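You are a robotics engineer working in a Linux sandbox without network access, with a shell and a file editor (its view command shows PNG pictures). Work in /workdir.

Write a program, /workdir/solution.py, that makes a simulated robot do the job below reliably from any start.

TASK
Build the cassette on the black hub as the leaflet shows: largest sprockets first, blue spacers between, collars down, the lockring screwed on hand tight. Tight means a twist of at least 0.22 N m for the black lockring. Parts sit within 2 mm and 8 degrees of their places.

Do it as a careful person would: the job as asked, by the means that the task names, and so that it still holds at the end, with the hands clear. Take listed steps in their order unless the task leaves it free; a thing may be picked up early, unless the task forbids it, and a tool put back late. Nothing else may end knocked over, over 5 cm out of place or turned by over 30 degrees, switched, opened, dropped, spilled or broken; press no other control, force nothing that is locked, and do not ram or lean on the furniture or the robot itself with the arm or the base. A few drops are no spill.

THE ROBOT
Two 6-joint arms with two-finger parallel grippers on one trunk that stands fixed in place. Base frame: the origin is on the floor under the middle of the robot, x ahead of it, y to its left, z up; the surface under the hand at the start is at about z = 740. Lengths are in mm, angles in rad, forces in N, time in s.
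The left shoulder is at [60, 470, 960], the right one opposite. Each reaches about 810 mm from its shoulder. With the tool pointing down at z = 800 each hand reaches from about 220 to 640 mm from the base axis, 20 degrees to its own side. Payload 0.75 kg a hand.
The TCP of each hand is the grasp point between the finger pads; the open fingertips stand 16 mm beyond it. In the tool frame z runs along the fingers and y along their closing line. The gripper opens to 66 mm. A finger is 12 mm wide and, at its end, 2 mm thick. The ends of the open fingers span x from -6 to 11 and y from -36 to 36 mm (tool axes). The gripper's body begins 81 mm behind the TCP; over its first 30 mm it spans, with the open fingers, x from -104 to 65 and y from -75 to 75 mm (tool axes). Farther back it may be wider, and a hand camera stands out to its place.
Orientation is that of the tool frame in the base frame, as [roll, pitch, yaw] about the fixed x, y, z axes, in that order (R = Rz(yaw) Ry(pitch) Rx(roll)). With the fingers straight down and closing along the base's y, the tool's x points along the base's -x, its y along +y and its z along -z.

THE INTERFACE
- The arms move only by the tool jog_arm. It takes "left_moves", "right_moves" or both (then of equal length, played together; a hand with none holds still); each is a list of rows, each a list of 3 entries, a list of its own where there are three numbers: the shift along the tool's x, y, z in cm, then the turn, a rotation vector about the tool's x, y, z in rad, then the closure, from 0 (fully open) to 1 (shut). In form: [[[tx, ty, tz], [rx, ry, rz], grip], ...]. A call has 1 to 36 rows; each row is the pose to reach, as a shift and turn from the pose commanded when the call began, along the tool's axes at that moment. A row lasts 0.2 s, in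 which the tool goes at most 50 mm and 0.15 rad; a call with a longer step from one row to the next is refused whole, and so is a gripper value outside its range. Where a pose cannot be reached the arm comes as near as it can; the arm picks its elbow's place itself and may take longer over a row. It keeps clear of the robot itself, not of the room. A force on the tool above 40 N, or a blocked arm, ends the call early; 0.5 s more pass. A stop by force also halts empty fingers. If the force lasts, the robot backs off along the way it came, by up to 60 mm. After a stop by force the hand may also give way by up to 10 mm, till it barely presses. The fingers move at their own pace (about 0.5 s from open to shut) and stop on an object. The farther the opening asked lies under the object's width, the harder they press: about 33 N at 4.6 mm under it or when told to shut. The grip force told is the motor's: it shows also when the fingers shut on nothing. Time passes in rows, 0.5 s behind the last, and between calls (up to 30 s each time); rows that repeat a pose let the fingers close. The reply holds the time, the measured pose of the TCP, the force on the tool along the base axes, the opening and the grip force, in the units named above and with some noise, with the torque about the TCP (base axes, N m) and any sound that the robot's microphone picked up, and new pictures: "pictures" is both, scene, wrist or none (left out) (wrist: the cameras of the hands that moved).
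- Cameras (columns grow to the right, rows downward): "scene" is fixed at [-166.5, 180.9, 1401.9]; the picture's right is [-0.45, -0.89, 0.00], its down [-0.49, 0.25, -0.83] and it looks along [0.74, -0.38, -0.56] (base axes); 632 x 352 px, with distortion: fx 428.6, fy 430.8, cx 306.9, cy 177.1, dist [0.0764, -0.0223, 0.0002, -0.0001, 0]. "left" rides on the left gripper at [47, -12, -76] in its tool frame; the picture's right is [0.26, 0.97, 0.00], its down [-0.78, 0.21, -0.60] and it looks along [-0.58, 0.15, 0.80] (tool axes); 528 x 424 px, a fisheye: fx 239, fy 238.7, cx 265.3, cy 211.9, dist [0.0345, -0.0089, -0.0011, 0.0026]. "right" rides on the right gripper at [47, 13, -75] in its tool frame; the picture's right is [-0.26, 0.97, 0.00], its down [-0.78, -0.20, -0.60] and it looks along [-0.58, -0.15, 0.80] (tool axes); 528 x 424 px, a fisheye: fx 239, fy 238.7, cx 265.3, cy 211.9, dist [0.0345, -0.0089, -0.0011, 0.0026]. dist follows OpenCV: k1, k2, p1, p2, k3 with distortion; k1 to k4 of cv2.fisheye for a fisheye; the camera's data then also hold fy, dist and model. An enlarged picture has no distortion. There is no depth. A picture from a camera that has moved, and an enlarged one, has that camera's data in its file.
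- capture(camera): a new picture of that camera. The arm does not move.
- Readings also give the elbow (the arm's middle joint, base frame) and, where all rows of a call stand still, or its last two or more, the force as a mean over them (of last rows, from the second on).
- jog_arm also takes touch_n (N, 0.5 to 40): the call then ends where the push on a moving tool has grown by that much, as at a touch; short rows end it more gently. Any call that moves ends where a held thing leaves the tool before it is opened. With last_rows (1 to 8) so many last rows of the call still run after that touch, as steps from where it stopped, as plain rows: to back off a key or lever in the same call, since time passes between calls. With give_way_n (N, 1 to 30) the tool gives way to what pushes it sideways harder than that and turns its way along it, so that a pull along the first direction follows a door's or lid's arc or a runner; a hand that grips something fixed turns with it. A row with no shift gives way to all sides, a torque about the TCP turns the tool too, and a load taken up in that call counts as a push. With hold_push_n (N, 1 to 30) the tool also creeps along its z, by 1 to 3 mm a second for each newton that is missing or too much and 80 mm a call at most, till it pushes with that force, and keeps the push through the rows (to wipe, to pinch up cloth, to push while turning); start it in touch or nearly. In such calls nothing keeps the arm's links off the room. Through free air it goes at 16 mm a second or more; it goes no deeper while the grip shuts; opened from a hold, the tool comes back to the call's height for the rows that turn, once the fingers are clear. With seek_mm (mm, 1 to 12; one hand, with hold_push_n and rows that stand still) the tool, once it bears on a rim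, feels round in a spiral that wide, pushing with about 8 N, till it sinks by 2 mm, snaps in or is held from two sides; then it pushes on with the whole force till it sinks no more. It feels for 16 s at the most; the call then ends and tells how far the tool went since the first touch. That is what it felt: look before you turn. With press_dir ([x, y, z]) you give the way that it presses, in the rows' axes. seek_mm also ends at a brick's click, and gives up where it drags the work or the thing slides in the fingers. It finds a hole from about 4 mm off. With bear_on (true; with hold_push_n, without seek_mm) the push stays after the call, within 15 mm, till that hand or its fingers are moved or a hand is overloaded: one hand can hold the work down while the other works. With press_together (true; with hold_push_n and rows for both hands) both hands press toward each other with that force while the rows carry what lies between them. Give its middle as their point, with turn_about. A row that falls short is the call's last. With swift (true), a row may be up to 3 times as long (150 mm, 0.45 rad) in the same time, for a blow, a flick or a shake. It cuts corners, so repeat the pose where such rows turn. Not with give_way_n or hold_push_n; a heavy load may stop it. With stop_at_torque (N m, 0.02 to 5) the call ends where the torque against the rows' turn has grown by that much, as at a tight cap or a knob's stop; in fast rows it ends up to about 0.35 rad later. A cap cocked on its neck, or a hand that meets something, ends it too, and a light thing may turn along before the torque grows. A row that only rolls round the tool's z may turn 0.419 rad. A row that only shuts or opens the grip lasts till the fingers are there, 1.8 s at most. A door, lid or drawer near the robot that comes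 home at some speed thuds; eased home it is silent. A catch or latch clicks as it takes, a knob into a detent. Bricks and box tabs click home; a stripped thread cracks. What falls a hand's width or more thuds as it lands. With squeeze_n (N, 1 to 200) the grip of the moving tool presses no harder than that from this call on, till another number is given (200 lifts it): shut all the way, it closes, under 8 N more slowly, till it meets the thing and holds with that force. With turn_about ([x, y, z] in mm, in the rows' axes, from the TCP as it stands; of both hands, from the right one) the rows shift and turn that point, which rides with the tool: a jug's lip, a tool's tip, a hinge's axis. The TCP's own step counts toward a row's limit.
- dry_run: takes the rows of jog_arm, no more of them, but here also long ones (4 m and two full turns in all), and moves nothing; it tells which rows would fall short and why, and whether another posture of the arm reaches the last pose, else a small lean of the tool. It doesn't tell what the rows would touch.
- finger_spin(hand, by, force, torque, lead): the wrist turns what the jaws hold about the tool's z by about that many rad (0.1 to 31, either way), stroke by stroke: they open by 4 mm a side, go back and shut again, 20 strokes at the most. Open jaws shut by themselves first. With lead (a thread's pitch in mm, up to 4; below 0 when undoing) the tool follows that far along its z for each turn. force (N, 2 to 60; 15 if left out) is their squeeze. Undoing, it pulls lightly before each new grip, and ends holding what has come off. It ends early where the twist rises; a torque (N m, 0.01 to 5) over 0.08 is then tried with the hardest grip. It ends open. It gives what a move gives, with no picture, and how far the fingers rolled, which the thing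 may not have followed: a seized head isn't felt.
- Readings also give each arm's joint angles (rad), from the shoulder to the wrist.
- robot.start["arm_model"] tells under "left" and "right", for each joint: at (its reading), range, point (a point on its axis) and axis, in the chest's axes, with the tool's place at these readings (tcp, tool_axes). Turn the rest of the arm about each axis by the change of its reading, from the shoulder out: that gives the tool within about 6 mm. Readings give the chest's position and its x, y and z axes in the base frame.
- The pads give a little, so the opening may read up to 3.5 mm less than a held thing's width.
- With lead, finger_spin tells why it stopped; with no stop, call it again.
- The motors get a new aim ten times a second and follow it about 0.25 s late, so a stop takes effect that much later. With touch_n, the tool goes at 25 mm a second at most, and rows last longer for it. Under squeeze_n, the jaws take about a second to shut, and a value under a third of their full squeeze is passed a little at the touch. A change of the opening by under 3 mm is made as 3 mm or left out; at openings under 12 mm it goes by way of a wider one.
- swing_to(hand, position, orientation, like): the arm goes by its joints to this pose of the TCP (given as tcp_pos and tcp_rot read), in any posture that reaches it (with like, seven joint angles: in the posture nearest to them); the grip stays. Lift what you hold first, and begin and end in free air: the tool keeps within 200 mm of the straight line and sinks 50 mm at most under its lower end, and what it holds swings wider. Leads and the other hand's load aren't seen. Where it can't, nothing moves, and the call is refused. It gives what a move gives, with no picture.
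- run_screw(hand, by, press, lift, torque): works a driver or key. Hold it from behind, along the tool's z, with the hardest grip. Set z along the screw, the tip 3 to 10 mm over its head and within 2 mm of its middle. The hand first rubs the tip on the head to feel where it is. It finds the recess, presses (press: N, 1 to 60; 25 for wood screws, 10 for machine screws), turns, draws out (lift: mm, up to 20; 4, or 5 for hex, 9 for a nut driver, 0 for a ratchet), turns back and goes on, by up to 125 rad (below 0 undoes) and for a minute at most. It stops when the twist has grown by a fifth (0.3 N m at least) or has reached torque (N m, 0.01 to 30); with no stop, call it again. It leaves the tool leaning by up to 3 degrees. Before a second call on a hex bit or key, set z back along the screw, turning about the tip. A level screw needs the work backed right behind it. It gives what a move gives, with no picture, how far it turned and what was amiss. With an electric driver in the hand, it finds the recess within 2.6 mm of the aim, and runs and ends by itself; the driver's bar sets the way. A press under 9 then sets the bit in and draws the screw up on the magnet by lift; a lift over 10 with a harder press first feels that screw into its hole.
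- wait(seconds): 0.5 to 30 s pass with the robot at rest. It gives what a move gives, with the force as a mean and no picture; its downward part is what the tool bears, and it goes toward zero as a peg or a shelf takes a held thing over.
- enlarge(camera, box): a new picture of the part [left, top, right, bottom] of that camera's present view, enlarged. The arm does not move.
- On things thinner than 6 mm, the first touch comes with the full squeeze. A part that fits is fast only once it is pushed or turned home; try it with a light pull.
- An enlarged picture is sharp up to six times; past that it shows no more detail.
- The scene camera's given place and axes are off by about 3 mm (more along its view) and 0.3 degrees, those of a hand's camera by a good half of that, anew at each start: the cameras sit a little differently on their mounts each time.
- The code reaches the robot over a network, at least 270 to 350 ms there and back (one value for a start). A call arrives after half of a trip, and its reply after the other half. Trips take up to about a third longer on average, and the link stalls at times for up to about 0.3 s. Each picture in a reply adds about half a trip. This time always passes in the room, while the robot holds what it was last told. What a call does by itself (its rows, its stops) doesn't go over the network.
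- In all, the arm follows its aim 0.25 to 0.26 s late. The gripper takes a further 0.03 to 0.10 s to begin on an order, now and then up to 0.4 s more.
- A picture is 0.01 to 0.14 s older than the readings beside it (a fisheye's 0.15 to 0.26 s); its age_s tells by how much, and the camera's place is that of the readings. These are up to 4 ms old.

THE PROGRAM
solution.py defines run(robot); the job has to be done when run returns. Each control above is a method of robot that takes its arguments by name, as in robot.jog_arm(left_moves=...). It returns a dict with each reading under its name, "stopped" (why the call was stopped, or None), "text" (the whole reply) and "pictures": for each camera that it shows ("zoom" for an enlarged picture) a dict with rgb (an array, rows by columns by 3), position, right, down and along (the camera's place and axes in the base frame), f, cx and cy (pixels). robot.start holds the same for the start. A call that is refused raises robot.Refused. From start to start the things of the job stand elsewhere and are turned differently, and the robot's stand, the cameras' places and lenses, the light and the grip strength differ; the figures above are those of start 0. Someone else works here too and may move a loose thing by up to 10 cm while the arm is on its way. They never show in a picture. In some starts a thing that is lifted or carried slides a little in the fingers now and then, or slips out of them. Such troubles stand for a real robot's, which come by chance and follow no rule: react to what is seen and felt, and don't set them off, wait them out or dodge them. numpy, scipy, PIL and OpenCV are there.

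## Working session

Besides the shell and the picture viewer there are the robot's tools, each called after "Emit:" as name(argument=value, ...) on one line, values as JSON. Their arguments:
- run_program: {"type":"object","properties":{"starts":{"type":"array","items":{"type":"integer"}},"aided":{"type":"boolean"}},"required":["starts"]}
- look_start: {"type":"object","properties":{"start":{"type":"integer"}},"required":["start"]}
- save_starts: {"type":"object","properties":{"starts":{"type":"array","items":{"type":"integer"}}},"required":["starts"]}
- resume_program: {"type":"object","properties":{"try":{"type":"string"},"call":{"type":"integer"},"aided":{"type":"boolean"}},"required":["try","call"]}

Start 0 reads:
t: 0.0
left_tcp_pos: [338.8, 103.4, 1043.1]
left_tcp_rot: [3.131, -0.007, 3.14]
left_ft_force: [-0.6, 1.3, -0.3]
left_moment: [-0.06, -0.06, -0.03]
left_opening: 66.0
left_gripper_force: 0.0
left_joint angles: [0.922, 0.37, 0.0, 1.119, 0.0, 1.667, 0.918]
left_elbow: [159.0, 338.9, 1218.1]
right_tcp_pos: [286.4, -208.7, 1122.9]
right_tcp_rot: [-3.135, -0.007, -3.141]
right_ft_force: [-0.2, 0.1, 0.3]
right_moment: [0.0, 0.0, 0.01]
right_opening: 66.0
right_gripper_force: 0.1
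right_joint angles: [0.857, -0.017, 0.0, 1.381, 0.0, 1.789, 0.855]
right_elbow: [95.0, -429.2, 1261.0]
chest position: [-0.1, 0.1, 960.0]
chest axes: [[1.0, -0.0004, 0.0], [0.0004, 1.0, 0.0], [0.0, 0.0, 1.0]]
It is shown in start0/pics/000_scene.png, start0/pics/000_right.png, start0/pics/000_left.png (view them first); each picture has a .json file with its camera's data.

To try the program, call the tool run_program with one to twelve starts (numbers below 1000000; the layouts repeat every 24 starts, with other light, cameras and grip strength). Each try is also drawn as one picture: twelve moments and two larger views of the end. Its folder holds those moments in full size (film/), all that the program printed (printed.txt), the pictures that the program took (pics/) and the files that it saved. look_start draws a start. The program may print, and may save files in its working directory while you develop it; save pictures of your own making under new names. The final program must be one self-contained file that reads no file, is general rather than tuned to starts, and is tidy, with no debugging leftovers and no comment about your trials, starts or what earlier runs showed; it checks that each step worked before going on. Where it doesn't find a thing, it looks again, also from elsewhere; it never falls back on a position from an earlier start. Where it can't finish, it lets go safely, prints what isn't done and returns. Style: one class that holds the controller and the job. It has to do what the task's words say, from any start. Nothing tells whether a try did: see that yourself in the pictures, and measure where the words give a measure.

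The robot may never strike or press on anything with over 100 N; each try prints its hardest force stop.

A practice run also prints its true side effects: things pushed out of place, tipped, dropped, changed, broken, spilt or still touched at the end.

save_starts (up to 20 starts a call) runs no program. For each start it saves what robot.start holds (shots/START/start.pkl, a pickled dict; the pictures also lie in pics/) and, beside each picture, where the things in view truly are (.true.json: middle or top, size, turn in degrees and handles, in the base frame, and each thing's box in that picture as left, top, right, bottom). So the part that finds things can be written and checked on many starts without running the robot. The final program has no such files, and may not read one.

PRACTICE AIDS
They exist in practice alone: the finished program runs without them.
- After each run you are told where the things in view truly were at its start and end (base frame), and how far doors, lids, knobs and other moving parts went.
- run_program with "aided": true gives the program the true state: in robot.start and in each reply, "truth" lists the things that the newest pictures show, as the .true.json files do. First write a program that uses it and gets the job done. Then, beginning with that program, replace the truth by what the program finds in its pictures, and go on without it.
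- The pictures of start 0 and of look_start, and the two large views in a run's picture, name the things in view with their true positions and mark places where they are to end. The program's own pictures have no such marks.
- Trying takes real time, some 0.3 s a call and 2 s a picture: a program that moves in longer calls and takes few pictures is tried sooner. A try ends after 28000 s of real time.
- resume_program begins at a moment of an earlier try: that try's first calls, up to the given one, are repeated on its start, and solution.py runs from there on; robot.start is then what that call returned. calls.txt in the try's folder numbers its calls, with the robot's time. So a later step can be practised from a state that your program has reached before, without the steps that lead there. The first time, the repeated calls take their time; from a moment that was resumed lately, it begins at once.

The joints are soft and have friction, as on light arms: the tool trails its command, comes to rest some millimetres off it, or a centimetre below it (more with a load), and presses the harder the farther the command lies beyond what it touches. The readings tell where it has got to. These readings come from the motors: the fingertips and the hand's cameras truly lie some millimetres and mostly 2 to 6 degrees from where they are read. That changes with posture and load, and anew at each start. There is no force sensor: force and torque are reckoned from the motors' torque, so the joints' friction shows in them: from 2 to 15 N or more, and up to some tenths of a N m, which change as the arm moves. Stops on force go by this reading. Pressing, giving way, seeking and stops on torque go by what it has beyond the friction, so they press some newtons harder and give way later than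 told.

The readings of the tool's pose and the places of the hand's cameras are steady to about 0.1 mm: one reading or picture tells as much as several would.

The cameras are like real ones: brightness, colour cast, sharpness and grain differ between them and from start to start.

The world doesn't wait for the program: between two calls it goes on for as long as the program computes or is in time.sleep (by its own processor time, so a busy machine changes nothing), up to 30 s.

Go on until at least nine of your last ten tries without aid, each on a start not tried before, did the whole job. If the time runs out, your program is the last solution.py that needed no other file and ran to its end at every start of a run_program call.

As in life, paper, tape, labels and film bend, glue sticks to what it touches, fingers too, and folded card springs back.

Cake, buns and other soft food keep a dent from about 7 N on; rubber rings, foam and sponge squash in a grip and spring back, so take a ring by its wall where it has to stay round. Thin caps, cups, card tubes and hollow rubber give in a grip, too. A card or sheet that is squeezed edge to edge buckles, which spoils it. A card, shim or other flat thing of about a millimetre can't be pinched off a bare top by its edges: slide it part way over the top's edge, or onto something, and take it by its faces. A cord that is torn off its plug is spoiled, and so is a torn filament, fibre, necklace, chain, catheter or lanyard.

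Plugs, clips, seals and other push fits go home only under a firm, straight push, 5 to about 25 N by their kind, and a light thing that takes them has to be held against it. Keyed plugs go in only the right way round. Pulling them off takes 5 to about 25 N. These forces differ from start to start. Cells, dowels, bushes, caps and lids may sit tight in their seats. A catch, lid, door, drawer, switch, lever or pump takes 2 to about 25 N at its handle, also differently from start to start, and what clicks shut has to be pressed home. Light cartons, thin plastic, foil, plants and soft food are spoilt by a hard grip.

```bash
cd /workdir; ls -laR . | head -50; cat start0/pics/*.json; nproc; free -g; python3 -V; python3 -c "import cv2, scipy, numpy; print(cv2.__version__, scipy.__version__, numpy.__version__)"; pip list 2>/dev/null
```

```text
.:
total 16
drwxr-xr-x  4 agent agent 4096 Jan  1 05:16 .
drwxr-xr-x 22 root  root  4096 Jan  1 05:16 ..
drwxr-xr-x  2 agent agent 4096 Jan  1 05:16 pics
drwxr-xr-x  3 agent agent 4096 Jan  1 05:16 start0

./pics:
total 8
drwxr-xr-x 2 agent agent 4096 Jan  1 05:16 .
drwxr-xr-x 4 agent agent 4096 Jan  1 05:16 ..

./start0:
total 12
drwxr-xr-x 3 agent agent 4096 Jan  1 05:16 .
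drwxr-xr-x 4 agent agent 4096 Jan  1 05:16 ..
drwxr-xr-x 2 agent agent 4096 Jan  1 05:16 pics

./start0/pics:
total 1020
drwxr-xr-x 2 agent agent   4096 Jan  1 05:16 .
drwxr-xr-x 3 agent agent   4096 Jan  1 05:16 ..
-rw-r--r-- 1 agent agent    270 Jan  1  1970 000_left.json
-rw-r--r-- 1 agent agent 354341 Jan  1  1970 000_left.png
-rw-r--r-- 1 agent agent    276 Jan  1  1970 000_right.json
-rw-r--r-- 1 agent agent 335143 Jan  1  1970 000_right.png
-rw-r--r-- 1 agent agent    276 Jan  1  1970 000_scene.json
-rw-r--r-- 1 agent agent 330541 Jan  1  1970 000_scene.png
{"position": [291.8, 89.9, 1117.3], "right": [-0.2545, 0.967, 0.0113], "down": [0.7803, 0.1984, 0.5931], "along": [0.5713, 0.1597, -0.805], "f": 239.0, "cx": 265.3, "cy": 211.9, "fy": 238.7, "dist": [0.0345, -0.0089, -0.0011, 0.0026], "model": "fisheye", "age_s": 0.222}{"position": [240.2, -195.3, 1198.1], "right": [0.2551, 0.9669, -0.0088], "down": [0.7792, -0.2002, 0.5939], "along": [0.5725, -0.1584, -0.8045], "f": 239.0, "cx": 265.3, "cy": 211.9, "fy": 238.7, "dist": [0.0345, -0.0089, -0.0011, 0.0026], "model": "fisheye", "age_s": 0.187}{"position": [-166.5, 180.9, 1401.9], "right": [-0.4547, -0.8907, 0.0], "down": [-0.4948, 0.2526, -0.8315], "along": [0.7406, -0.378, -0.5556], "f": 428.6, "cx": 306.9, "cy": 177.1, "fy": 430.8, "dist": [0.0764, -0.0223, 0.0002, -0.0001, 0], "model": "radial", "age_s": 0.045}2
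               total        used        free      shared  buff/cache   available
Mem:               3           0           3           0           0           3
Swap:              0           0           0
Python 3.13.15
4.12.0 1.16.1 2.3.5
```

View /workdir/start0/pics/000_scene.png

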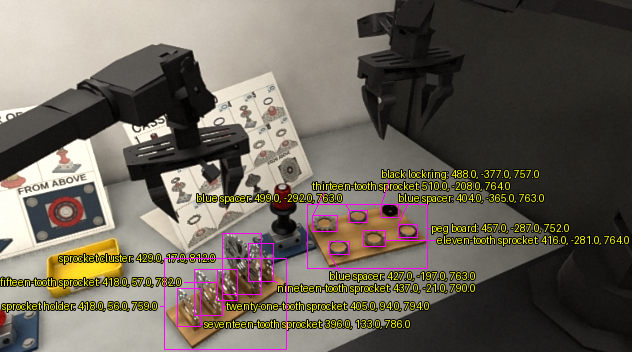

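View /workdir/start0/pics/000_right.png

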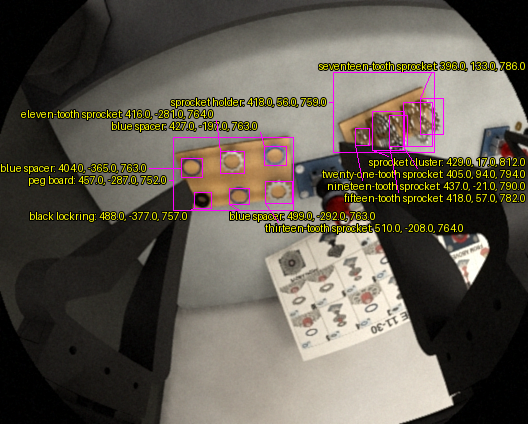

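View /workdir/start0/pics/000_left.png

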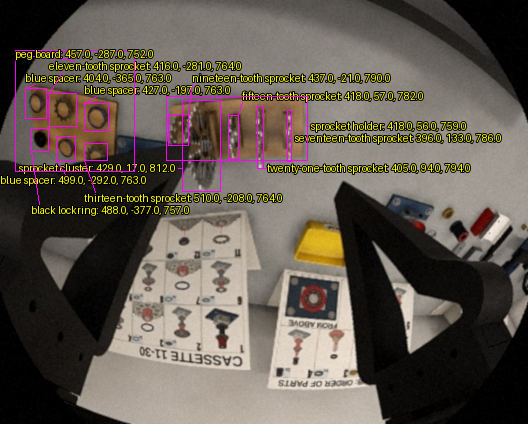

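Emit:
save_starts(starts=[0,1,2,3,4,5,6,7,8,9,10,11])

```text
shots/0: start.pkl, pics/000_scene.true.json, pics/000_right.true.json, pics/000_left.true.json
shots/1: start.pkl, pics/000_scene.true.json, pics/000_right.true.json, pics/000_left.true.json
shots/2: start.pkl, pics/000_scene.true.json, pics/000_right.true.json, pics/000_left.true.json
shots/3: start.pkl, pics/000_scene.true.json, pics/000_right.true.json, pics/000_left.true.json
shots/4: start.pkl, pics/000_scene.true.json, pics/000_right.true.json, pics/000_left.true.json
shots/5: start.pkl, pics/000_scene.true.json, pics/000_right.true.json, pics/000_left.true.json
shots/6: start.pkl, pics/000_scene.true.json, pics/000_right.true.json, pics/000_left.true.json
shots/7: start.pkl, pics/000_scene.true.json, pics/000_right.true.json, pics/000_left.true.json
shots/8: start.pkl, pics/000_scene.true.json, pics/000_right.true.json, pics/000_left.true.json
shots/9: start.pkl, pics/000_scene.true.json, pics/000_right.true.json, pics/000_left.true.json
shots/10: start.pkl, pics/000_scene.true.json, pics/000_right.true.json, pics/000_left.true.json
shots/11: start.pkl, pics/000_scene.true.json, pics/000_right.true.json, pics/000_left.true.json
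```

Emit:
look_start(start=1)

```text
t: 0.0
left_tcp_pos: [286.0, 47.9, 1042.4]
left_tcp_rot: [3.129, -0.005, 3.14]
left_ft_force: [0.8, -0.6, 0.4]
left_moment: [0.04, -0.02, -0.03]
left_opening: 65.9
left_gripper_force: 0.0
left_joint angles: [1.079, 0.449, 0.0, 0.995, 0.0, 1.71, 1.077]
left_elbow: [146.8, 307.9, 1204.0]
right_tcp_pos: [301.6, -186.5, 1084.9]
right_tcp_rot: [-3.135, -0.004, -3.14]
right_ft_force: [-0.7, -0.3, -0.3]
right_moment: [0.0, 0.01, -0.03]
right_opening: 65.9
right_gripper_force: 0.2
right_joint angles: [0.866, 0.054, 0.0, 1.424, -0.002, 1.674, 0.862]
right_elbow: [109.0, -413.1, 1256.0]
chest position: [-0.0, -0.1, 959.9]
chest axes: [[1.0, 0.0, 0.0], [0.0, 1.0, 0.0], [0.0, 0.0, 1.0]]
pictures: runs/002_start1/pics/000_scene.png, runs/002_start1/pics/000_right.png, runs/002_start1/pics/000_left.png
```

```bash
cd /workdir; ls -R shots/0 runs; cat shots/0/pics/000_scene.true.json; echo; python3 -c "
import pickle
s=pickle.load(open('shots/0/start.pkl','rb'))
for k,v in s.items():
    if k=='pictures':
        for c,p in v.items(): print(c,{a:(b if a!='rgb' else b.shape) for a,b in p.items()})
    else: print(k,':',v)
"
```

```text
runs:
002_start1

runs/002_start1:
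pics

runs/002_start1/pics:
000_left.json
000_left.png
000_right.json
000_right.png
000_scene.json
000_scene.png

shots/0:
pics
start.pkl

shots/0/pics:
000_left.json
000_left.png
000_left.true.json
000_right.json
000_right.png
000_right.true.json
000_scene.json
000_scene.png
000_scene.true.json
{"time_s": 0.0, "things": [{"name": "sprocket cluster", "centre": [429.0, 17.0, 812.0], "size": [124.0, 122.0, 10.0], "yaw": 105.0, "tilt": 91, "foot_top_z": [750.0, 874.0], "box": [222, 233, 261, 294]}, {"name": "blue spacer", "centre": [427.0, -197.0, 763.0], "size": [42.0, 41.0, 3.0], "yaw": -98.0, "tilt": 0, "foot_top_z": [762.0, 765.0], "box": [329, 241, 349, 254]}, {"name": "twenty-one-tooth sprocket", "centre": [405.0, 94.0, 794.0], "size": [88.0, 86.0, 2.0], "yaw": 15.0, "tilt": 90, "foot_top_z": [748.0, 840.0], "box": [194, 269, 222, 315]}, {"name": "blue spacer", "centre": [404.0, -365.0, 763.0], "size": [42.0, 41.0, 3.0], "yaw": -98.0, "tilt": 0, "foot_top_z": [762.0, 765.0], "box": [398, 224, 417, 237]}, {"name": "nineteen-tooth sprocket", "centre": [437.0, -21.0, 790.0], "size": [80.0, 78.0, 2.0], "yaw": 15.0, "tilt": 90, "foot_top_z": [748.0, 831.0], "box": [248, 243, 273, 281]}, {"name": "blue spacer", "centre": [499.0, -292.0, 763.0], "size": [42.0, 41.0, 3.0], "yaw": -98.0, "tilt": 0, "foot_top_z": [762.0, 765.0], "box": [349, 210, 367, 222]}, {"name": "seventeen-tooth sprocket", "centre": [396.0, 133.0, 786.0], "size": [72.0, 70.0, 2.0], "yaw": 15.0, "tilt": 90, "foot_top_z": [749.0, 823.0], "box": [177, 288, 200, 326]}, {"name": "fifteen-tooth sprocket", "centre": [418.0, 57.0, 782.0], "size": [63.0, 63.0, 4.0], "yaw": -75.0, "tilt": 89, "foot_top_z": [750.0, 813.0], "box": [217, 269, 237, 300]}, {"name": "thirteen-tooth sprocket", "centre": [510.0, -208.0, 764.0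], "size": [55.0, 55.0, 4.0], "yaw": -98.0, "tilt": 0, "foot_top_z": [762.0, 766.0], "box": [312, 215, 337, 231]}, {"name": "eleven-tooth sprocket", "centre": [416.0, -281.0, 764.0], "size": [47.0, 47.0, 4.0], "yaw": -98.0, "tilt": 0, "foot_top_z": [762.0, 766.0], "box": [363, 230, 385, 246]}, {"name": "black lockring", "centre": [488.0, -377.0, 757.0], "size": [39.0, 39.0, 14.0], "yaw": -98.0, "tilt": 0, "foot_top_z": [750.0, 764.0], "box": [381, 204, 398, 217]}, {"name": "sprocket holder", "centre": [418.0, 56.0, 759.0], "size": [210.0, 100.0, 38.0], "yaw": -75.0, "tilt": 0, "foot_top_z": [740.0, 778.0], "box": [164, 258, 286, 349]}, {"name": "peg board", "centre": [457.0, -287.0, 752.0], "size": [236.0, 144.0, 24.0], "yaw": -98.0, "tilt": 0, "foot_top_z": [740.0, 764.0], "box": [307, 204, 427, 268]}]}
stopped : None
text : t: 0.0
left_tcp_pos: [338.8, 103.4, 1043.1]
left_tcp_rot: [3.131, -0.007, 3.14]
left_ft_force: [-0.6, 1.3, -0.3]
left_moment: [-0.06, -0.06, -0.03]
left_opening: 66.0
left_gripper_force: 0.0
left_joint angles: [0.922, 0.37, 0.0, 1.119, 0.0, 1.667, 0.918]
left_elbow: [159.0, 338.9, 1218.1]
right_tcp_pos: [286.4, -208.7, 1122.9]
right_tcp_rot: [-3.135, -0.007, -3.141]
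right_ft_force: [-0.2, 0.1, 0.3]
right_moment: [0.0, 0.0, 0.01]
right_opening: 66.0
right_gripper_force: 0.1
right_joint angles: [0.857, -0.017, 0.0, 1.381, 0.0, 1.789, 0.855]
right_elbow: [95.0, -429.2, 1261.0]
chest position: [-0.1, 0.1, 960.0]
chest axes: [[1.0, -0.0004, 0.0], [0.0004, 1.0, 0.0], [0.0, 0.0, 1.0]]
t : 0.0
left_tcp_pos : [338.8, 103.4, 1043.1]
left_tcp_rot : [3.131, -0.007, 3.14]
left_ft_force : [-0.6, 1.3, -0.3]
left_moment : [-0.06, -0.06, -0.03]
left_opening : 66.0
left_gripper_force : 0.0
left_joint angles : [0.922, 0.37, 0.0, 1.119, 0.0, 1.667, 0.918]
left_elbow : [159.0, 338.9, 1218.1]
right_tcp_pos : [286.4, -208.7, 1122.9]
right_tcp_rot : [-3.135, -0.007, -3.141]
right_ft_force : [-0.2, 0.1, 0.3]
right_moment : [0.0, 0.0, 0.01]
right_opening : 66.0
right_gripper_force : 0.1
right_joint angles : [0.857, -0.017, 0.0, 1.381, 0.0, 1.789, 0.855]
right_elbow : [95.0, -429.2, 1261.0]
chest position : [-0.1, 0.1, 960.0]
chest axes : [[1.0, -0.0004, 0.0], [0.0004, 1.0, 0.0], [0.0, 0.0, 1.0]]
scene {'position': array([-166.5,  180.9, 1401.9]), 'right': array([-0.4547, -0.8907,  0.    ]), 'down': array([-0.4948,  0.2526, -0.8315]), 'along': array([ 0.7406, -0.378 , -0.5556]), 'f': 428.6, 'cx': 306.9, 'cy': 177.1, 'fy': 430.8, 'dist': array([ 0.0764, -0.0223,  0.0002, -0.0001,  0.    ]), 'model': 'radial', 'age_s': 0.045, 'rgb': (352, 632, 3)}
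right {'position': array([ 240.2, -195.3, 1198.1]), 'right': array([ 0.2551,  0.9669, -0.0088]), 'down': array([ 0.7792, -0.2002,  0.5939]), 'along': array([ 0.5725, -0.1584, -0.8045]), 'f': 239.0, 'cx': 265.3, 'cy': 211.9, 'fy': 238.7, 'dist': array([ 0.0345, -0.0089, -0.0011,  0.0026]), 'model': 'fisheye', 'age_s': 0.187, 'rgb': (424, 528, 3)}
left {'position': array([ 291.8,   89.9, 1117.3]), 'right': array([-0.2545,  0.967 ,  0.0113]), 'down': array([0.7803, 0.1984, 0.5931]), 'along': array([ 0.5713,  0.1597, -0.805 ]), 'f': 239.0, 'cx': 265.3, 'cy': 211.9, 'fy': 238.7, 'dist': array([ 0.0345, -0.0089, -0.0011,  0.0026]), 'model': 'fisheye', 'age_s': 0.222, 'rgb': (424, 528, 3)}
arm_model : {'left': {'at': [0.92066, 0.37018, 0.0, 1.11788, 0.00035, 1.66609, 0.91822], 'range': [[-3.05433, 3.05433], [-1.81514, 1.22173], [0.0, 0.0], [0.03491, 3.10669], [-3.05433, 3.05433], [-1.8326, 2.19911], [-3.05433, 3.05433]], 'point': [[60.0, 470.0, -48.0], [60.0, 470.0, 0.0], [60.0, 470.0, 0.0], [159.3, 339.4, 258.1], [279.9, 180.8, 274.7], [340.3, 101.4, 282.9], [339.4, 102.5, 178.2]], 'axis': [[0.0, 0.0, -1.0], [0.796, 0.6053, 0.0], [0.0, 0.0, 0.0], [0.796, 0.6053, 0.0], [-0.6032, 0.7933, -0.0827], [0.796, 0.6053, -0.0004], [0.0079, -0.0098, 0.9999]], 'slides': [False, False, False, False, False, False, False], 'tcp': [338.7, 103.4, 83.2], 'tool_axes': [[-1.0, 0.0017, 0.0072], [0.0018, 1.0, 0.0098], [-0.0072, 0.0098, -0.9999]]}, 'right': {'at': [0.85696, -0.01728, 0.0, 1.38073, 0.00017, 1.78844, 0.85556], 'range': [[-3.05433, 3.05433], [-1.81514, 1.22173], [0.0, 0.0], [0.03491, 3.10669], [-3.05433, 3.05433], [-1.8326, 2.19911], [-3.05433, 3.05433]], 'point': [[60.0, -470.0, -48.1], [60.0, -470.0, 0.0], [60.0, -470.0, 0.0], [95.6, -428.9, 301.0], [223.8, -281.0, 342.1], [287.8, -207.0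, 362.7], [287.1, -207.8, 258.0]], 'axis': [[0.0, 0.0, 1.0], [-0.7558, 0.6548, 0.0], [0.0, 0.0, 0.0], [-0.7558, 0.6548, 0.0], [0.6408, 0.7396, 0.2058], [-0.7558, 0.6548, 0.0002], [-0.007, -0.0078, -0.9999]], 'slides': [False, False, False, False, False, False, False], 'tcp': [286.5, -208.6, 163.0], 'tool_axes': [[-1.0, -0.0005, 0.0062], [-0.0006, 1.0, -0.0078], [-0.0062, -0.0078, -1.0]]}}
```

View /workdir/runs/002_start1/pics/000_scene.png

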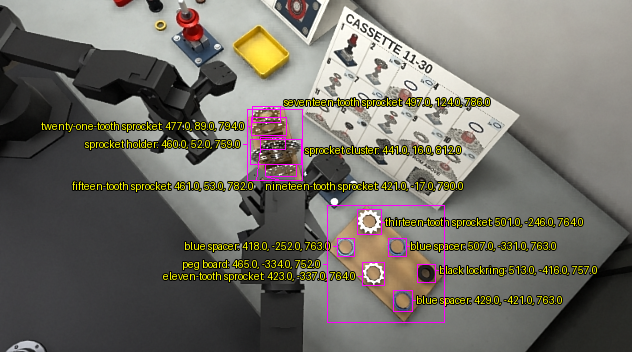

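Emit:
save_starts(starts=[12,13,14,15,16,17,18,19,20,21,22,23])

```text
shots/12: start.pkl, pics/000_scene.true.json, pics/000_right.true.json, pics/000_left.true.json
shots/13: start.pkl, pics/000_scene.true.json, pics/000_right.true.json, pics/000_left.true.json
shots/14: start.pkl, pics/000_scene.true.json, pics/000_right.true.json, pics/000_left.true.json
shots/15: start.pkl, pics/000_scene.true.json, pics/000_right.true.json, pics/000_left.true.json
shots/16: start.pkl, pics/000_scene.true.json, pics/000_right.true.json, pics/000_left.true.json
shots/17: start.pkl, pics/000_scene.true.json, pics/000_right.true.json, pics/000_left.true.json
shots/18: start.pkl, pics/000_scene.true.json, pics/000_right.true.json, pics/000_left.true.json
shots/19: start.pkl, pics/000_scene.true.json, pics/000_right.true.json, pics/000_left.true.json
shots/20: start.pkl, pics/000_scene.true.json, pics/000_right.true.json, pics/000_left.true.json
shots/21: start.pkl, pics/000_scene.true.json, pics/000_right.true.json, pics/000_left.true.json
shots/22: start.pkl, pics/000_scene.true.json, pics/000_right.true.json, pics/000_left.true.json
shots/23: start.pkl, pics/000_scene.true.json, pics/000_right.true.json, pics/000_left.true.json
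```

```bash
cd /workdir; mkdir -p v; cat > mont.py <<'E'
import pickle, numpy as np, cv2, sys
def load(i): return pickle.load(open(f'shots/{i}/start.pkl','rb'))
for k in range(2):
    ims=[load(i)['pictures']['scene']['rgb'] for i in range(k*6,k*6+6)]
    m=np.vstack([np.hstack(ims[j:j+2]) for j in range(0,6,2)])
    cv2.imwrite(f'v/scene{k}.png',m[:,:,::-1])
E
python3 mont.py
```

```text
(no output)
```

View /workdir/v/scene0.png

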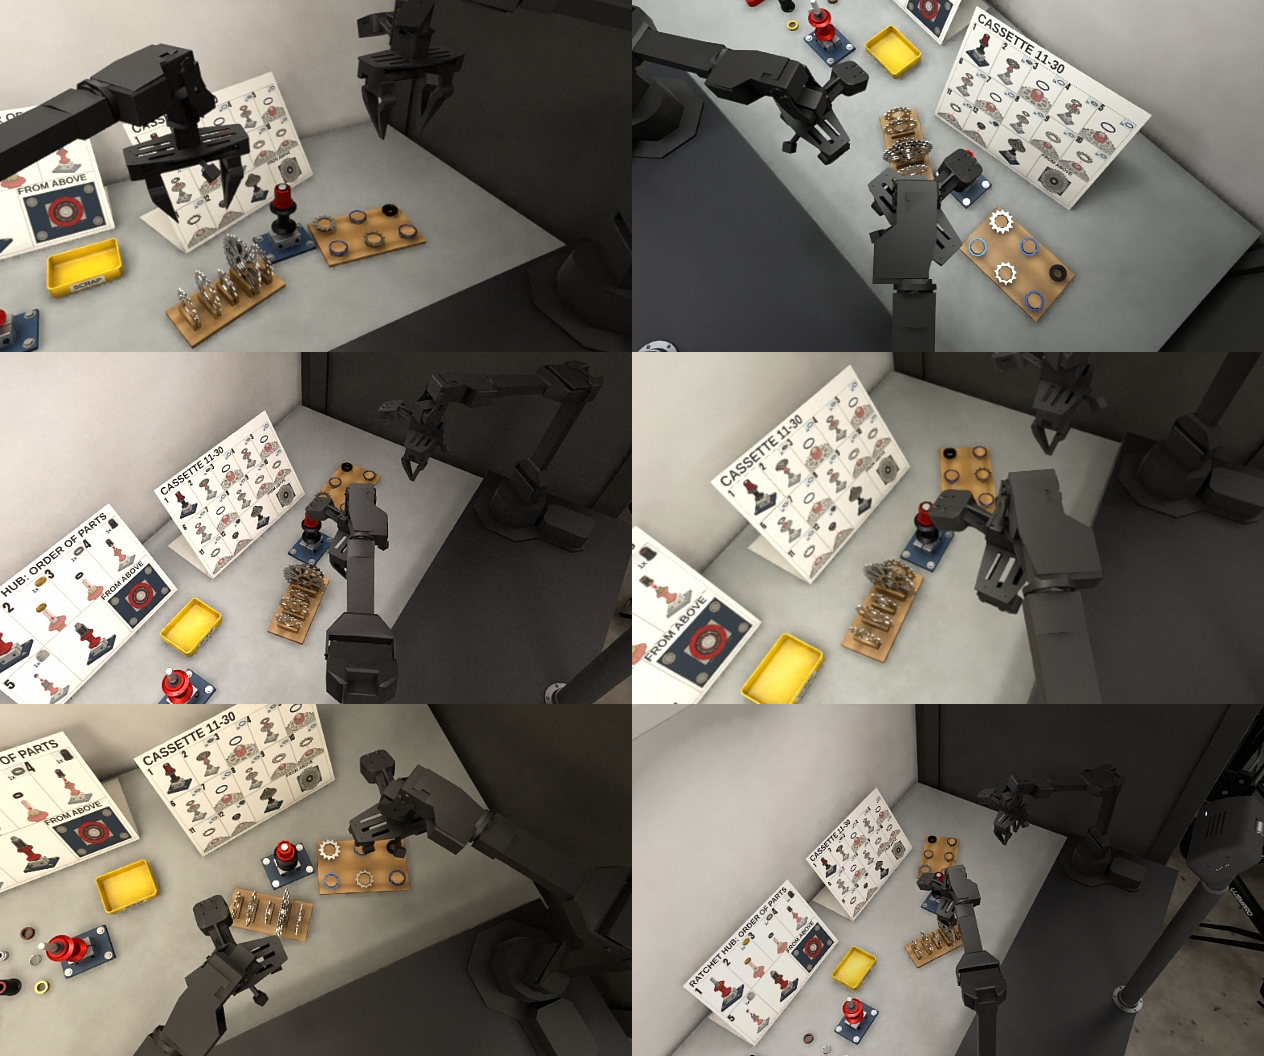

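View /workdir/v/scene1.png

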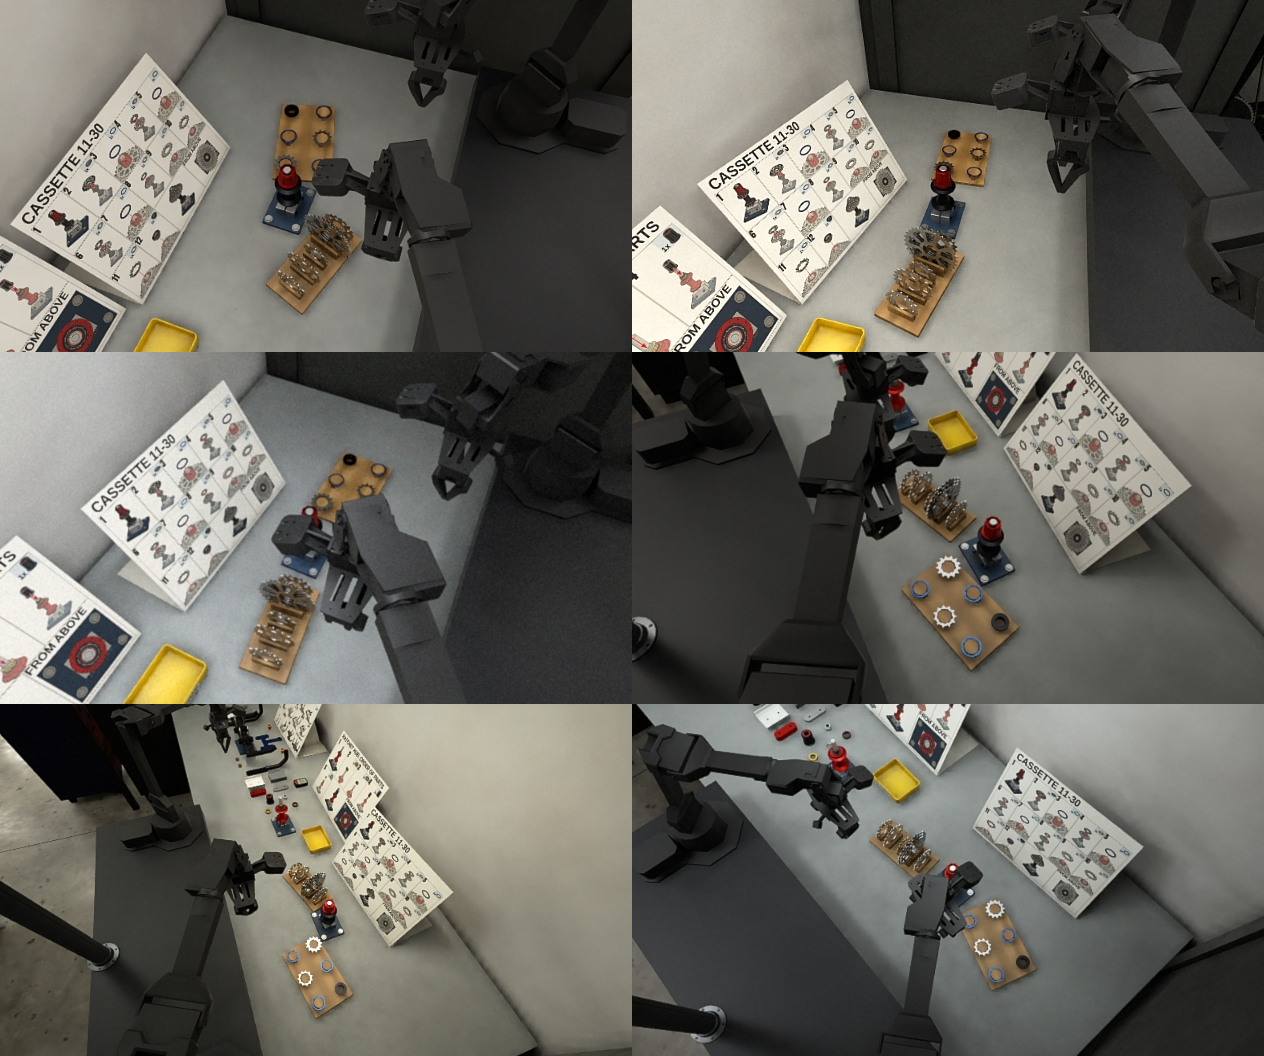

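```bash
cd /workdir; cat > tab.py <<'E'
import json, pickle, numpy as np
for i in range(24):
    T={}
    for c in ['scene','left','right']:
        for t in json.load(open(f'shots/{i}/pics/000_{c}.true.json'))['things']:
            T[(t['name'],tuple(t['centre']))]=t
    s=pickle.load(open(f'shots/{i}/start.pkl','rb'))
    print('START',i,s['left_tcp_pos'],s['right_tcp_pos'],s['pictures']['scene']['position'],s['pictures']['scene']['f'], s['chest position'])
    H=[t for t in T.values() if t['name']=='sprocket holder'][0]
    P=[t for t in T.values() if t['name']=='peg board'][0]
    print('   holder',H['centre'],H['yaw'],'board',P['centre'],P['yaw'])
    o=''
    for t in T.values():
        if t in (H,P): continue
        B=H if t['tilt']>45 else P
        a=np.radians(B['yaw']); d=np.array(t['centre'])-B['centre']
        u=d[0]*np.cos(a)+d[1]*np.sin(a); v=-d[0]*np.sin(a)+d[1]*np.cos(a)
        o+=f" {t['name'][:9]}({u:.0f},{v:.0f},{t['centre'][2]:.0f},y{(t['yaw']-B['yaw'])%360:.0f},t{t['tilt']})"
    if i<6: print(o)
E
python3 tab.py
```

```text
START 0 [338.8, 103.4, 1043.1] [286.4, -208.7, 1122.9] [-166.5  180.9 1401.9] 428.6 [-0.1, 0.1, 960.0]
   holder [418.0, 56.0, 759.0] -75.0 board [457.0, -287.0, 752.0] -98.0
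 sprocket (41,1,812,y180,t91) blue spac(-85,-42,763,y0,t0) twenty-on(-40,-3,794,y90,t90) blue spac(85,-42,763,y0,t0) nineteen-(79,-2,790,y90,t90) blue spac(-1,42,763,y0,t0) seventeen(-80,-1,786,y90,t90) fifteen-t(-1,0,782,y0,t89) thirteen-(-86,41,764,y0,t0) eleven-to(-0,-41,764,y0,t0) black loc(85,43,757,y0,t0)
START 1 [286.0, 47.9, 1042.4] [301.6, -186.5, 1084.9] [ 227.4 -322.1 1744.5] 424.5 [-0.0, -0.1, 959.9]
   holder [460.0, 52.0, 759.0] -118.0 board [465.0, -334.0, 752.0] -86.0
 sprocket (41,0,812,y180,t91) blue spac(-85,-41,763,y0,t0) twenty-on(-41,-2,794,y90,t90) blue spac(84,-42,763,y0,t0) nineteen-(79,-2,790,y90,t90) blue spac(-0,42,763,y0,t0) seventeen(-81,-1,786,y90,t90) fifteen-t(-1,0,782,y0,t89) thirteen-(-85,42,764,y0,t0) eleven-to(0,-42,764,y0,t0) black loc(85,42,757,y0,t0)
START 2 [283.2, 62.3, 1042.6] [286.1, -209.6, 1112.3] [  46.2  597.4 1856.1] 464.5 [-0.1, 0.0, 960.0]Traceback (most recent call last):
  File "/workdir/tab.py", line 10, in <module>
    P=[t for t in T.values() if t['name']=='peg board'][0]
      ~~~~~~~~~~~~~~~~~~~~~~~~~~~~~~~~~~~~~~~~~~~~~~~~~^^^
IndexError: list index out of range
```

```bash
cd /workdir; cat > tab.py <<'E'
import json, pickle, numpy as np
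for i in range(24):
    T={}
    for c in ['scene','left','right']:
        for t in json.load(open(f'shots/{i}/pics/000_{c}.true.json'))['things']:
            T[(t['name'],tuple(t['centre']))]=t
    s=pickle.load(open(f'shots/{i}/start.pkl','rb'))
    H=([t for t in T.values() if t['name']=='sprocket holder']+[None])[0]
    P=([t for t in T.values() if t['name']=='peg board']+[None])[0]
    print('START',i,s['left_tcp_pos'],s['right_tcp_pos'],s['pictures']['scene']['position'],s['pictures']['scene']['f'], 'holder',H and (H['centre'],H['yaw']),'board',P and (P['centre'],P['yaw']))
    o=''
    for t in T.values():
        if t in (H,P): continue
        B=H if t['tilt']>45 else P
        if B is None: o+=f" {t['name']}{t['centre']}"; continue
        a=np.radians(B['yaw']); d=np.array(t['centre'])-B['centre']
        u=d[0]*np.cos(a)+d[1]*np.sin(a); v=-d[0]*np.sin(a)+d[1]*np.cos(a)
        o+=f" {t['name'][:5]}({u:.0f},{v:.0f},y{(t['yaw']-B['yaw'])%360:.0f})"
    print('   ',o)
E
python3 tab.py
```

```text
START 0 [338.8, 103.4, 1043.1] [286.4, -208.7, 1122.9] [-166.5  180.9 1401.9] 428.6 holder ([418.0, 56.0, 759.0], -75.0) board ([457.0, -287.0, 752.0], -98.0)
     sproc(41,1,y180) blue (-85,-42,y0) twent(-40,-3,y90) blue (85,-42,y0) ninet(79,-2,y90) blue (-1,42,y0) seven(-80,-1,y90) fifte(-1,0,y0) thirt(-86,41,y0) eleve(-0,-41,y0) black(85,43,y0)
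START 1 [286.0, 47.9, 1042.4] [301.6, -186.5, 1084.9] [ 227.4 -322.1 1744.5] 424.5 holder ([460.0, 52.0, 759.0], -118.0) board ([465.0, -334.0, 752.0], -86.0)
     sproc(41,0,y180) blue (-85,-41,y0) twent(-41,-2,y90) blue (84,-42,y0) ninet(79,-2,y90) blue (-0,42,y0) seven(-81,-1,y90) fifte(-1,0,y0) thirt(-85,42,y0) eleve(0,-42,y0) black(85,42,y0)
START 2 [283.2, 62.3, 1042.6] [286.1, -209.6, 1112.3] [  46.2  597.4 1856.1] 464.5 holder ([428.0, 76.0, 759.0], -77.0) board None
     sproc(41,-0,y180) blue spacer[495.0, -282.0, 763.0] twent(-40,-1,y90) blue spacer[506.0, -451.0, 763.0] ninet(80,-2,y90) blue spacer[585.0, -361.0, 763.0] seven(-80,0,y90) fifte(-1,0,y0) thirteen-tooth sprocket[579.0, -276.0, 764.0] eleven-tooth sprocket[501.0, -366.0, 764.0] black lockring[590.0, -446.0, 757.0]
START 3 [277.3, 84.7, 1081.0] [307.3, -176.7, 1121.8] [ 247.2  368.5 1599.7] 413.7 holder ([518.0, 85.0, 759.0], -85.0) board None
     sproc(41,0,y180) blue spacer[434.0, -287.0, 763.0] twent(-39,-2,y90) blue spacer[517.0, -435.0, 763.0] ninet(80,-2,y90) blue spacer[549.0, -320.0, 763.0] seven(-79,-1,y90) fifte(0,0,y0) thirteen-tooth sprocket[507.0, -246.0, 764.0] eleven-tooth sprocket[475.0, -361.0, 764.0] black lockring[590.0, -394.0, 757.0]
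START 4 [283.6, 61.2, 1043.0] [400.5, -271.9, 1043.6] [ 225.   -32.  1743.9] 389.3 holder ([411.0, -11.0, 759.0], -126.0) board ([431.0, -285.0, 752.0], -111.0)
     sproc(42,-0,y180) blue (-85,-42,y0) twent(-39,-2,y90) blue (86,-42,y0) ninet(81,-2,y90) blue (1,42,y0) seven(-79,-2,y90) fifte(-0,0,y0) thirt(-84,41,y0) eleve(-0,-42,y0) black(86,42,y0) casse(-285,232,y29)
START 5 [335.5, 114.8, 1043.1] [302.4, -184.9, 1131.2] [   4.4  816.7 2186.3] 464.5 holder ([424.0, 67.0, 759.0], -121.0) board None
     sproc(41,0,y180) blue spacer[545.0, -228.0, 763.0] twent(-41,-2,y90) blue spacer[602.0, -388.0, 763.0] ninet(79,-1,y90) blue spacer[652.0, -280.0, 763.0] seven(-81,-1,y90) fifte(-1,0,y0) thirteen-tooth sprocket[624.0, -200.0, 764.0] eleven-tooth sprocket[573.0, -308.0, 764.0] black lockring[681.0, -360.0, 757.0] yellow scrap tray[620.0, 290.0, 755.0]
START 6 [287.8, 40.4, 1042.9] [295.2, -196.1, 1134.4] [ 295.2  371.8 1692.6] 464.5 holder ([410.0, 3.0, 759.0], -109.0) board None
     sproc(41,-1,y180) blue spacer[476.0, -223.0, 763.0] twent(-40,-2,y90) blue spacer[522.0, -387.0, 763.0] ninet(80,-2,y90) blue spacer[580.0, -282.0, 763.0] seven(-80,-1,y90) fifte(-0,0,y0) thirteen-tooth sprocket[557.0, -200.0, 764.0] eleven-tooth sprocket[499.0, -305.0, 764.0] black lockring[603.0, -364.0, 757.0]
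START 7 [283.5, 61.4, 1080.7] [261.6, -125.5, 1093.8] [ 338.5  558.2 1462. ] 399.7 holder ([504.0, 90.0, 759.0], -102.0) board None
     sproc(41,-0,y180) blue spacer[465.0, -273.0, 763.0] twent(-41,-1,y90) blue spacer[476.0, -443.0, 763.0] ninet(79,-3,y90) blue spacer[554.0, -352.0, 763.0] seven(-81,-1,y90) fifte(-1,-0,y0) thirteen-tooth sprocket[549.0, -268.0, 764.0] eleven-tooth sprocket[470.0, -358.0, 764.0] black lockring[560.0, -437.0, 757.0]
START 8 [335.1, 114.3, 1043.0] [262.8, -122.6, 1092.2] [ 276.2  398.1 1602.9] 428.9 holder ([481.0, 90.0, 759.0], -84.0) board None
     sproc(40,1,y180) blue spacer[455.0, -238.0, 763.0] twent(-40,-2,y90) blue spacer[449.0, -408.0, 763.0] ninet(79,-1,y90) blue spacer[536.0, -326.0, 763.0] seven(-81,-1,y90) fifte(-1,0,y0) thirteen-tooth sprocket[539.0, -241.0, 764.0] eleven-tooth sprocket[452.0, -323.0, 764.0] black lockring[533.0, -411.0, 757.0]
START 9 [340.1, 98.5, 1043.0] [267.4, -112.7, 1085.2] [ 191.4 -495.2 1635.5] 424.1 holder ([461.0, 86.0, 759.0], -69.0) board ([392.0, -188.0, 752.0], -76.0)
     sproc(41,0,y180) blue (-85,-42,y0) twent(-40,-2,y90) blue (85,-42,y0) ninet(80,-2,y90) blue (0,42,y0) seven(-81,-1,y90) fifte(-1,0,y0) thirt(-84,42,y0) eleve(1,-42,y0) black(86,42,y0) yello(-409,337,y346)
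START 10 [350.0, 689.7, 1028.7] [260.6, -126.9, 1098.2] [ 281.4 -520.1 1731. ] 288.5 holder None board None
     sprocket cluster[509.0, 31.0, 812.0] blue spacer[348.0, -185.0, 763.0] twenty-one-tooth sprocket[483.0, 108.0, 794.0] blue spacer[376.0, -353.0, 763.0] nineteen-tooth sprocket[518.0, -7.0, 790.0] blue spacer[445.0, -255.0, 763.0] seventeen-tooth sprocket[472.0, 147.0, 786.0] fifteen-tooth sprocket[495.0, 70.0, 782.0] thirteen-tooth sprocket[430.0, -171.0, 764.0] eleven-tooth sprocket[362.0, -269.0, 764.0] black lockring[459.0, -339.0, 757.0] tall red riser[460.0, 690.0, 750.0] black freehub body[500.0, 615.0, 760.0] white arm cup[465.0, 777.0, 750.0] new ratchet ring[470.0, 550.0, 744.0] short silver riser[580.0, 690.0, 745.0]
START 11 [332.8, 122.5, 1043.8] [358.3, -215.6, 1044.0] [ 151.8 -455.  2066. ] 464.5 holder ([483.0, 86.0, 759.0], -82.0) board ([494.0, -312.0, 752.0], -106.0)
     sproc(41,0,y180) blue (-85,-41,y0) twent(-40,-2,y90) blue (85,-42,y0) ninet(80,-2,y90) blue (0,43,y0) seven(-80,-1,y90) fifte(0,0,y0) thirt(-85,42,y0) eleve(0,-41,y0) black(86,42,y0) yello(-613,-45,y16)
START 12 [335.6, 113.2, 1043.0] [357.0, -217.9, 1043.9] [ 188.   582.2 1362.6] 370.0 holder ([431.0, 122.0, 759.0], -100.0) board ([445.0, -298.0, 752.0], -103.0)
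     sproc(42,0,y180) blue (-85,-41,y0) twent(-39,-2,y90) blue (85,-42,y0) ninet(81,-2,y90) blue (1,42,y0) seven(-80,-1,y90) fifte(-0,0,y0) thirt(-85,43,y0) eleve(-1,-41,y0) black(86,41,y0) yello(-612,38,y13)
START 13 [271.4, 103.7, 1106.7] [316.4, -159.5, 1064.3] [ 190.7  312.9 1689.4] 372.7 holder ([446.0, 91.0, 759.0], -60.0) board ([527.0, -317.0, 752.0], -75.0)
     sproc(41,-1,y180) blue (-85,-42,y0) twent(-40,-3,y90) blue (85,-41,y0) ninet(80,-2,y90) blue (-0,41,y0) seven(-80,-2,y90) fifte(-1,-1,y0) thirt(-85,41,y0) eleve(0,-42,y0) black(85,42,y0)
START 14 [273.4, 97.7, 1101.4] [324.0, -142.9, 1043.8] [ 246.5 -363.9 1784.4] 427.6 holder ([422.0, 94.0, 759.0], -55.0) board ([489.0, -333.0, 752.0], -64.0)
     sproc(41,1,y180) blue (-85,-42,y0) twent(-41,-2,y90) blue (84,-41,y0) ninet(80,-1,y90) blue (-0,42,y0) seven(-81,-2,y90) fifte(-1,-0,y0) thirt(-85,43,y0) eleve(-0,-41,y0) black(85,42,y0)
START 15 [273.4, 97.1, 1108.3] [295.9, -194.9, 1117.9] [ 140.7  514.8 1421.3] 410.9 holder ([495.0, 71.0, 759.0], -69.0) board ([397.0, -309.0, 752.0], -55.0)
     sproc(42,0,y181) blue (-85,-43,y0) twent(-40,-3,y90) blue (85,-42,y0) ninet(80,-2,y90) blue (-0,42,y0) seven(-80,-2,y90) fifte(1,-1,y87) thirt(-85,41,y0) eleve(-0,-42,y0) black(85,42,y0)
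START 16 [284.8, 55.4, 1043.5] [264.3, -119.0, 1097.7] [  52.8  627.  1841.5] 464.5 holder ([426.0, 99.0, 759.0], -98.0) board None
     sproc(40,-0,y180) blue spacer[570.0, -240.0, 763.0] twent(-40,-2,y90) ninet(80,-2,y90) blue spacer[612.0, -351.0, 763.0] seven(-81,-1,y90) fifte(-1,-0,y0) thirteen-tooth sprocket[646.0, -274.0, 764.0] eleven-tooth sprocket[535.0, -317.0, 764.0] black lockring[577.0, -429.0, 757.0]
START 17 [332.6, 122.7, 1043.3] [314.0, -164.0, 1043.3] [ 345.3  409.3 1608.4] 425.9 holder ([452.0, 83.0, 759.0], -103.0) board ([428.0, -237.0, 752.0], -54.0)
     sproc(41,-1,y180) blue (-85,-42,y0) twent(-40,-2,y90) blue (85,-42,y0) ninet(80,-2,y90) blue (1,42,y0) seven(-80,-2,y90) fifte(-0,0,y0) thirt(-84,43,y0) eleve(0,-42,y0) black(86,42,y0) yello(-313,465,y324)
START 18 [338.3, 105.3, 1043.1] [315.5, -160.2, 1069.4] [-301.9  776.8 2129.2] 464.5 holder ([518.0, 94.0, 759.0], -82.0) board ([395.0, -224.0, 752.0], -76.0)
     sproc(41,0,y180) blue (-86,-42,y0) twent(-40,-2,y90) blue (85,-43,y0) ninet(81,-1,y90) blue (-0,41,y0) seven(-80,-1,y90) fifte(0,0,y0) thirt(-84,42,y0) eleve(-0,-42,y0) black(85,41,y0) yello(-444,343,y346)
START 19 [282.8, 65.9, 1099.4] [325.0, -263.7, 1093.9] [ 165.1 -103.8 1774.5] 454.7 holder ([452.0, 29.0, 759.0], -123.0) board ([390.0, -296.0, 752.0], -117.0)
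     sproc(41,-1,y180) blue (-85,-42,y0) twent(-40,-2,y90) blue (85,-41,y0) ninet(80,-3,y90) blue (-0,42,y0) seven(-80,-1,y90) fifte(-1,-1,y0) thirt(-85,42,y0) eleve(-0,-42,y0) black(85,43,y0)
START 20 [337.8, 105.6, 1042.9] [325.4, -139.4, 1043.6] [ -20.4 -533.1 1578.6] 458.1 holder ([452.0, 120.0, 759.0], -74.0) board ([557.0, -325.0, 752.0], -94.0)
     sproc(41,-0,y180) blue (-85,-43,y0) twent(-40,-2,y90) blue (85,-42,y0) ninet(80,-2,y90) blue (0,41,y0) seven(-80,-1,y90) fifte(-1,0,y0) thirt(-85,41,y0) eleve(-0,-42,y0) black(84,42,y0) yello(-618,20,y4)
START 21 [339.4, 100.8, 1042.2] [304.8, -180.6, 1070.8] [-170.5  880.9 2070.6] 464.5 holder ([452.0, 88.0, 759.0], -72.0) board ([435.0, -334.0, 752.0], -100.0)
     sproc(41,0,y180) blue (-84,-42,y0) twent(-40,-2,y90) blue (86,-42,y0) ninet(81,-1,y90) blue (-0,42,y0) seven(-79,-2,y90) fifte(0,0,y0) thirt(-85,42,y0) eleve(0,-43,y0) black(85,42,y0)
START 22 [282.8, 66.7, 1074.0] [333.6, -252.9, 1044.7] [ 241.6  484.1 1484. ] 401.1 holder ([436.0, 58.0, 759.0], -76.0) board ([536.0, -355.0, 752.0], -61.0)
     sproc(41,0,y180) blue (-86,-42,y0) twent(-40,-2,y90) blue (85,-43,y0) ninet(80,-1,y90) blue (0,42,y0) seven(-80,-2,y90) fifte(-1,0,y0) thirt(-85,43,y0) eleve(-0,-42,y0) black(85,41,y0)
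START 23 [336.8, 109.9, 1042.9] [315.7, -160.6, 1066.4] [ -74.9  653.7 2260.5] 464.5 holder ([463.0, 93.0, 759.0], -80.0) board ([500.0, -361.0, 752.0], -127.0)
     sproc(41,1,y180) blue (-85,-42,y0) twent(-40,-2,y90) blue (85,-43,y0) ninet(80,-1,y90) blue (1,42,y0) seven(-80,-1,y90) fifte(-1,0,y0) thirt(-85,43,y0) eleve(0,-42,y0) black(86,41,y0)
```

```bash
cd /workdir; cat > solution.py <<'E'
import numpy as np
from scipy.spatial.transform import Rotation as Rot
def pose(r,h):
    return np.array(r[h+'_tcp_pos'],float), Rot.from_euler('xyz',r[h+'_tcp_rot']).as_matrix()
DOWN=np.diag([-1.,1,-1])
class C:
    def __init__(s,robot):
        s.r=robot; s.last=robot.start
        s.cmd={h:pose(robot.start,h) for h in('left','right')}
        s.g={'left':0,'right':0}
    def go(s,h,p,R,**k):
        p0,R0=s.cmd[h]; p=np.array(p,float)
        d=R0.T@(p-p0); w=Rot.from_matrix(R0.T@R).as_rotvec()
        n=int(max(1,np.ceil(np.linalg.norm(d)/30),np.ceil(np.linalg.norm(w)/0.12)))
        rows=[[list(d*i/n/10),list(w*i/n),s.g[h]] for i in list(range(1,n+1))+[n,n]]
        s.last=s.r.jog_arm(**{h+'_moves':rows},**k)
        s.cmd[h]=(p,R)
        q,Q=pose(s.last,h)
        print('go',h,p,'err',(q-p).round(1),np.degrees(Rot.from_matrix(Q@R.T).as_rotvec()).round(2),s.last['stopped'])
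        return s.last
def run(robot):
    c=C(robot)
    print([m for m in dir(robot) if not m.startswith('_')])
    r=c.go('left',[330,350,1043],DOWN)
    print(r['text']); print(r.keys())
    r=robot.capture(camera='scene')
    print(r['text']); print(r.keys())
    r=robot.enlarge(camera='scene',box=[110,60,330,260])
    print(r['text']); print({k:v for k,v in r['pictures']['zoom'].items() if k!='rgb'},r['pictures']['zoom']['rgb'].shape)
    Ry=lambda a:Rot.from_euler('y',a,degrees=True).as_matrix()
    r=c.go('right',[500,-30,1000],Ry(-25)@DOWN,pictures='wrist')
    r=robot.enlarge(camera='right',box=[130,60,400,330])
    print({k:v for k,v in r['pictures']['zoom'].items() if k!='rgb'},r['pictures']['zoom']['rgb'].shape)
    r=c.go('right',[480,-130,950],DOWN,pictures='wrist')
    r=c.go('right',[450,-290,870],DOWN,pictures='wrist')
E
```

```text
(no output)
```

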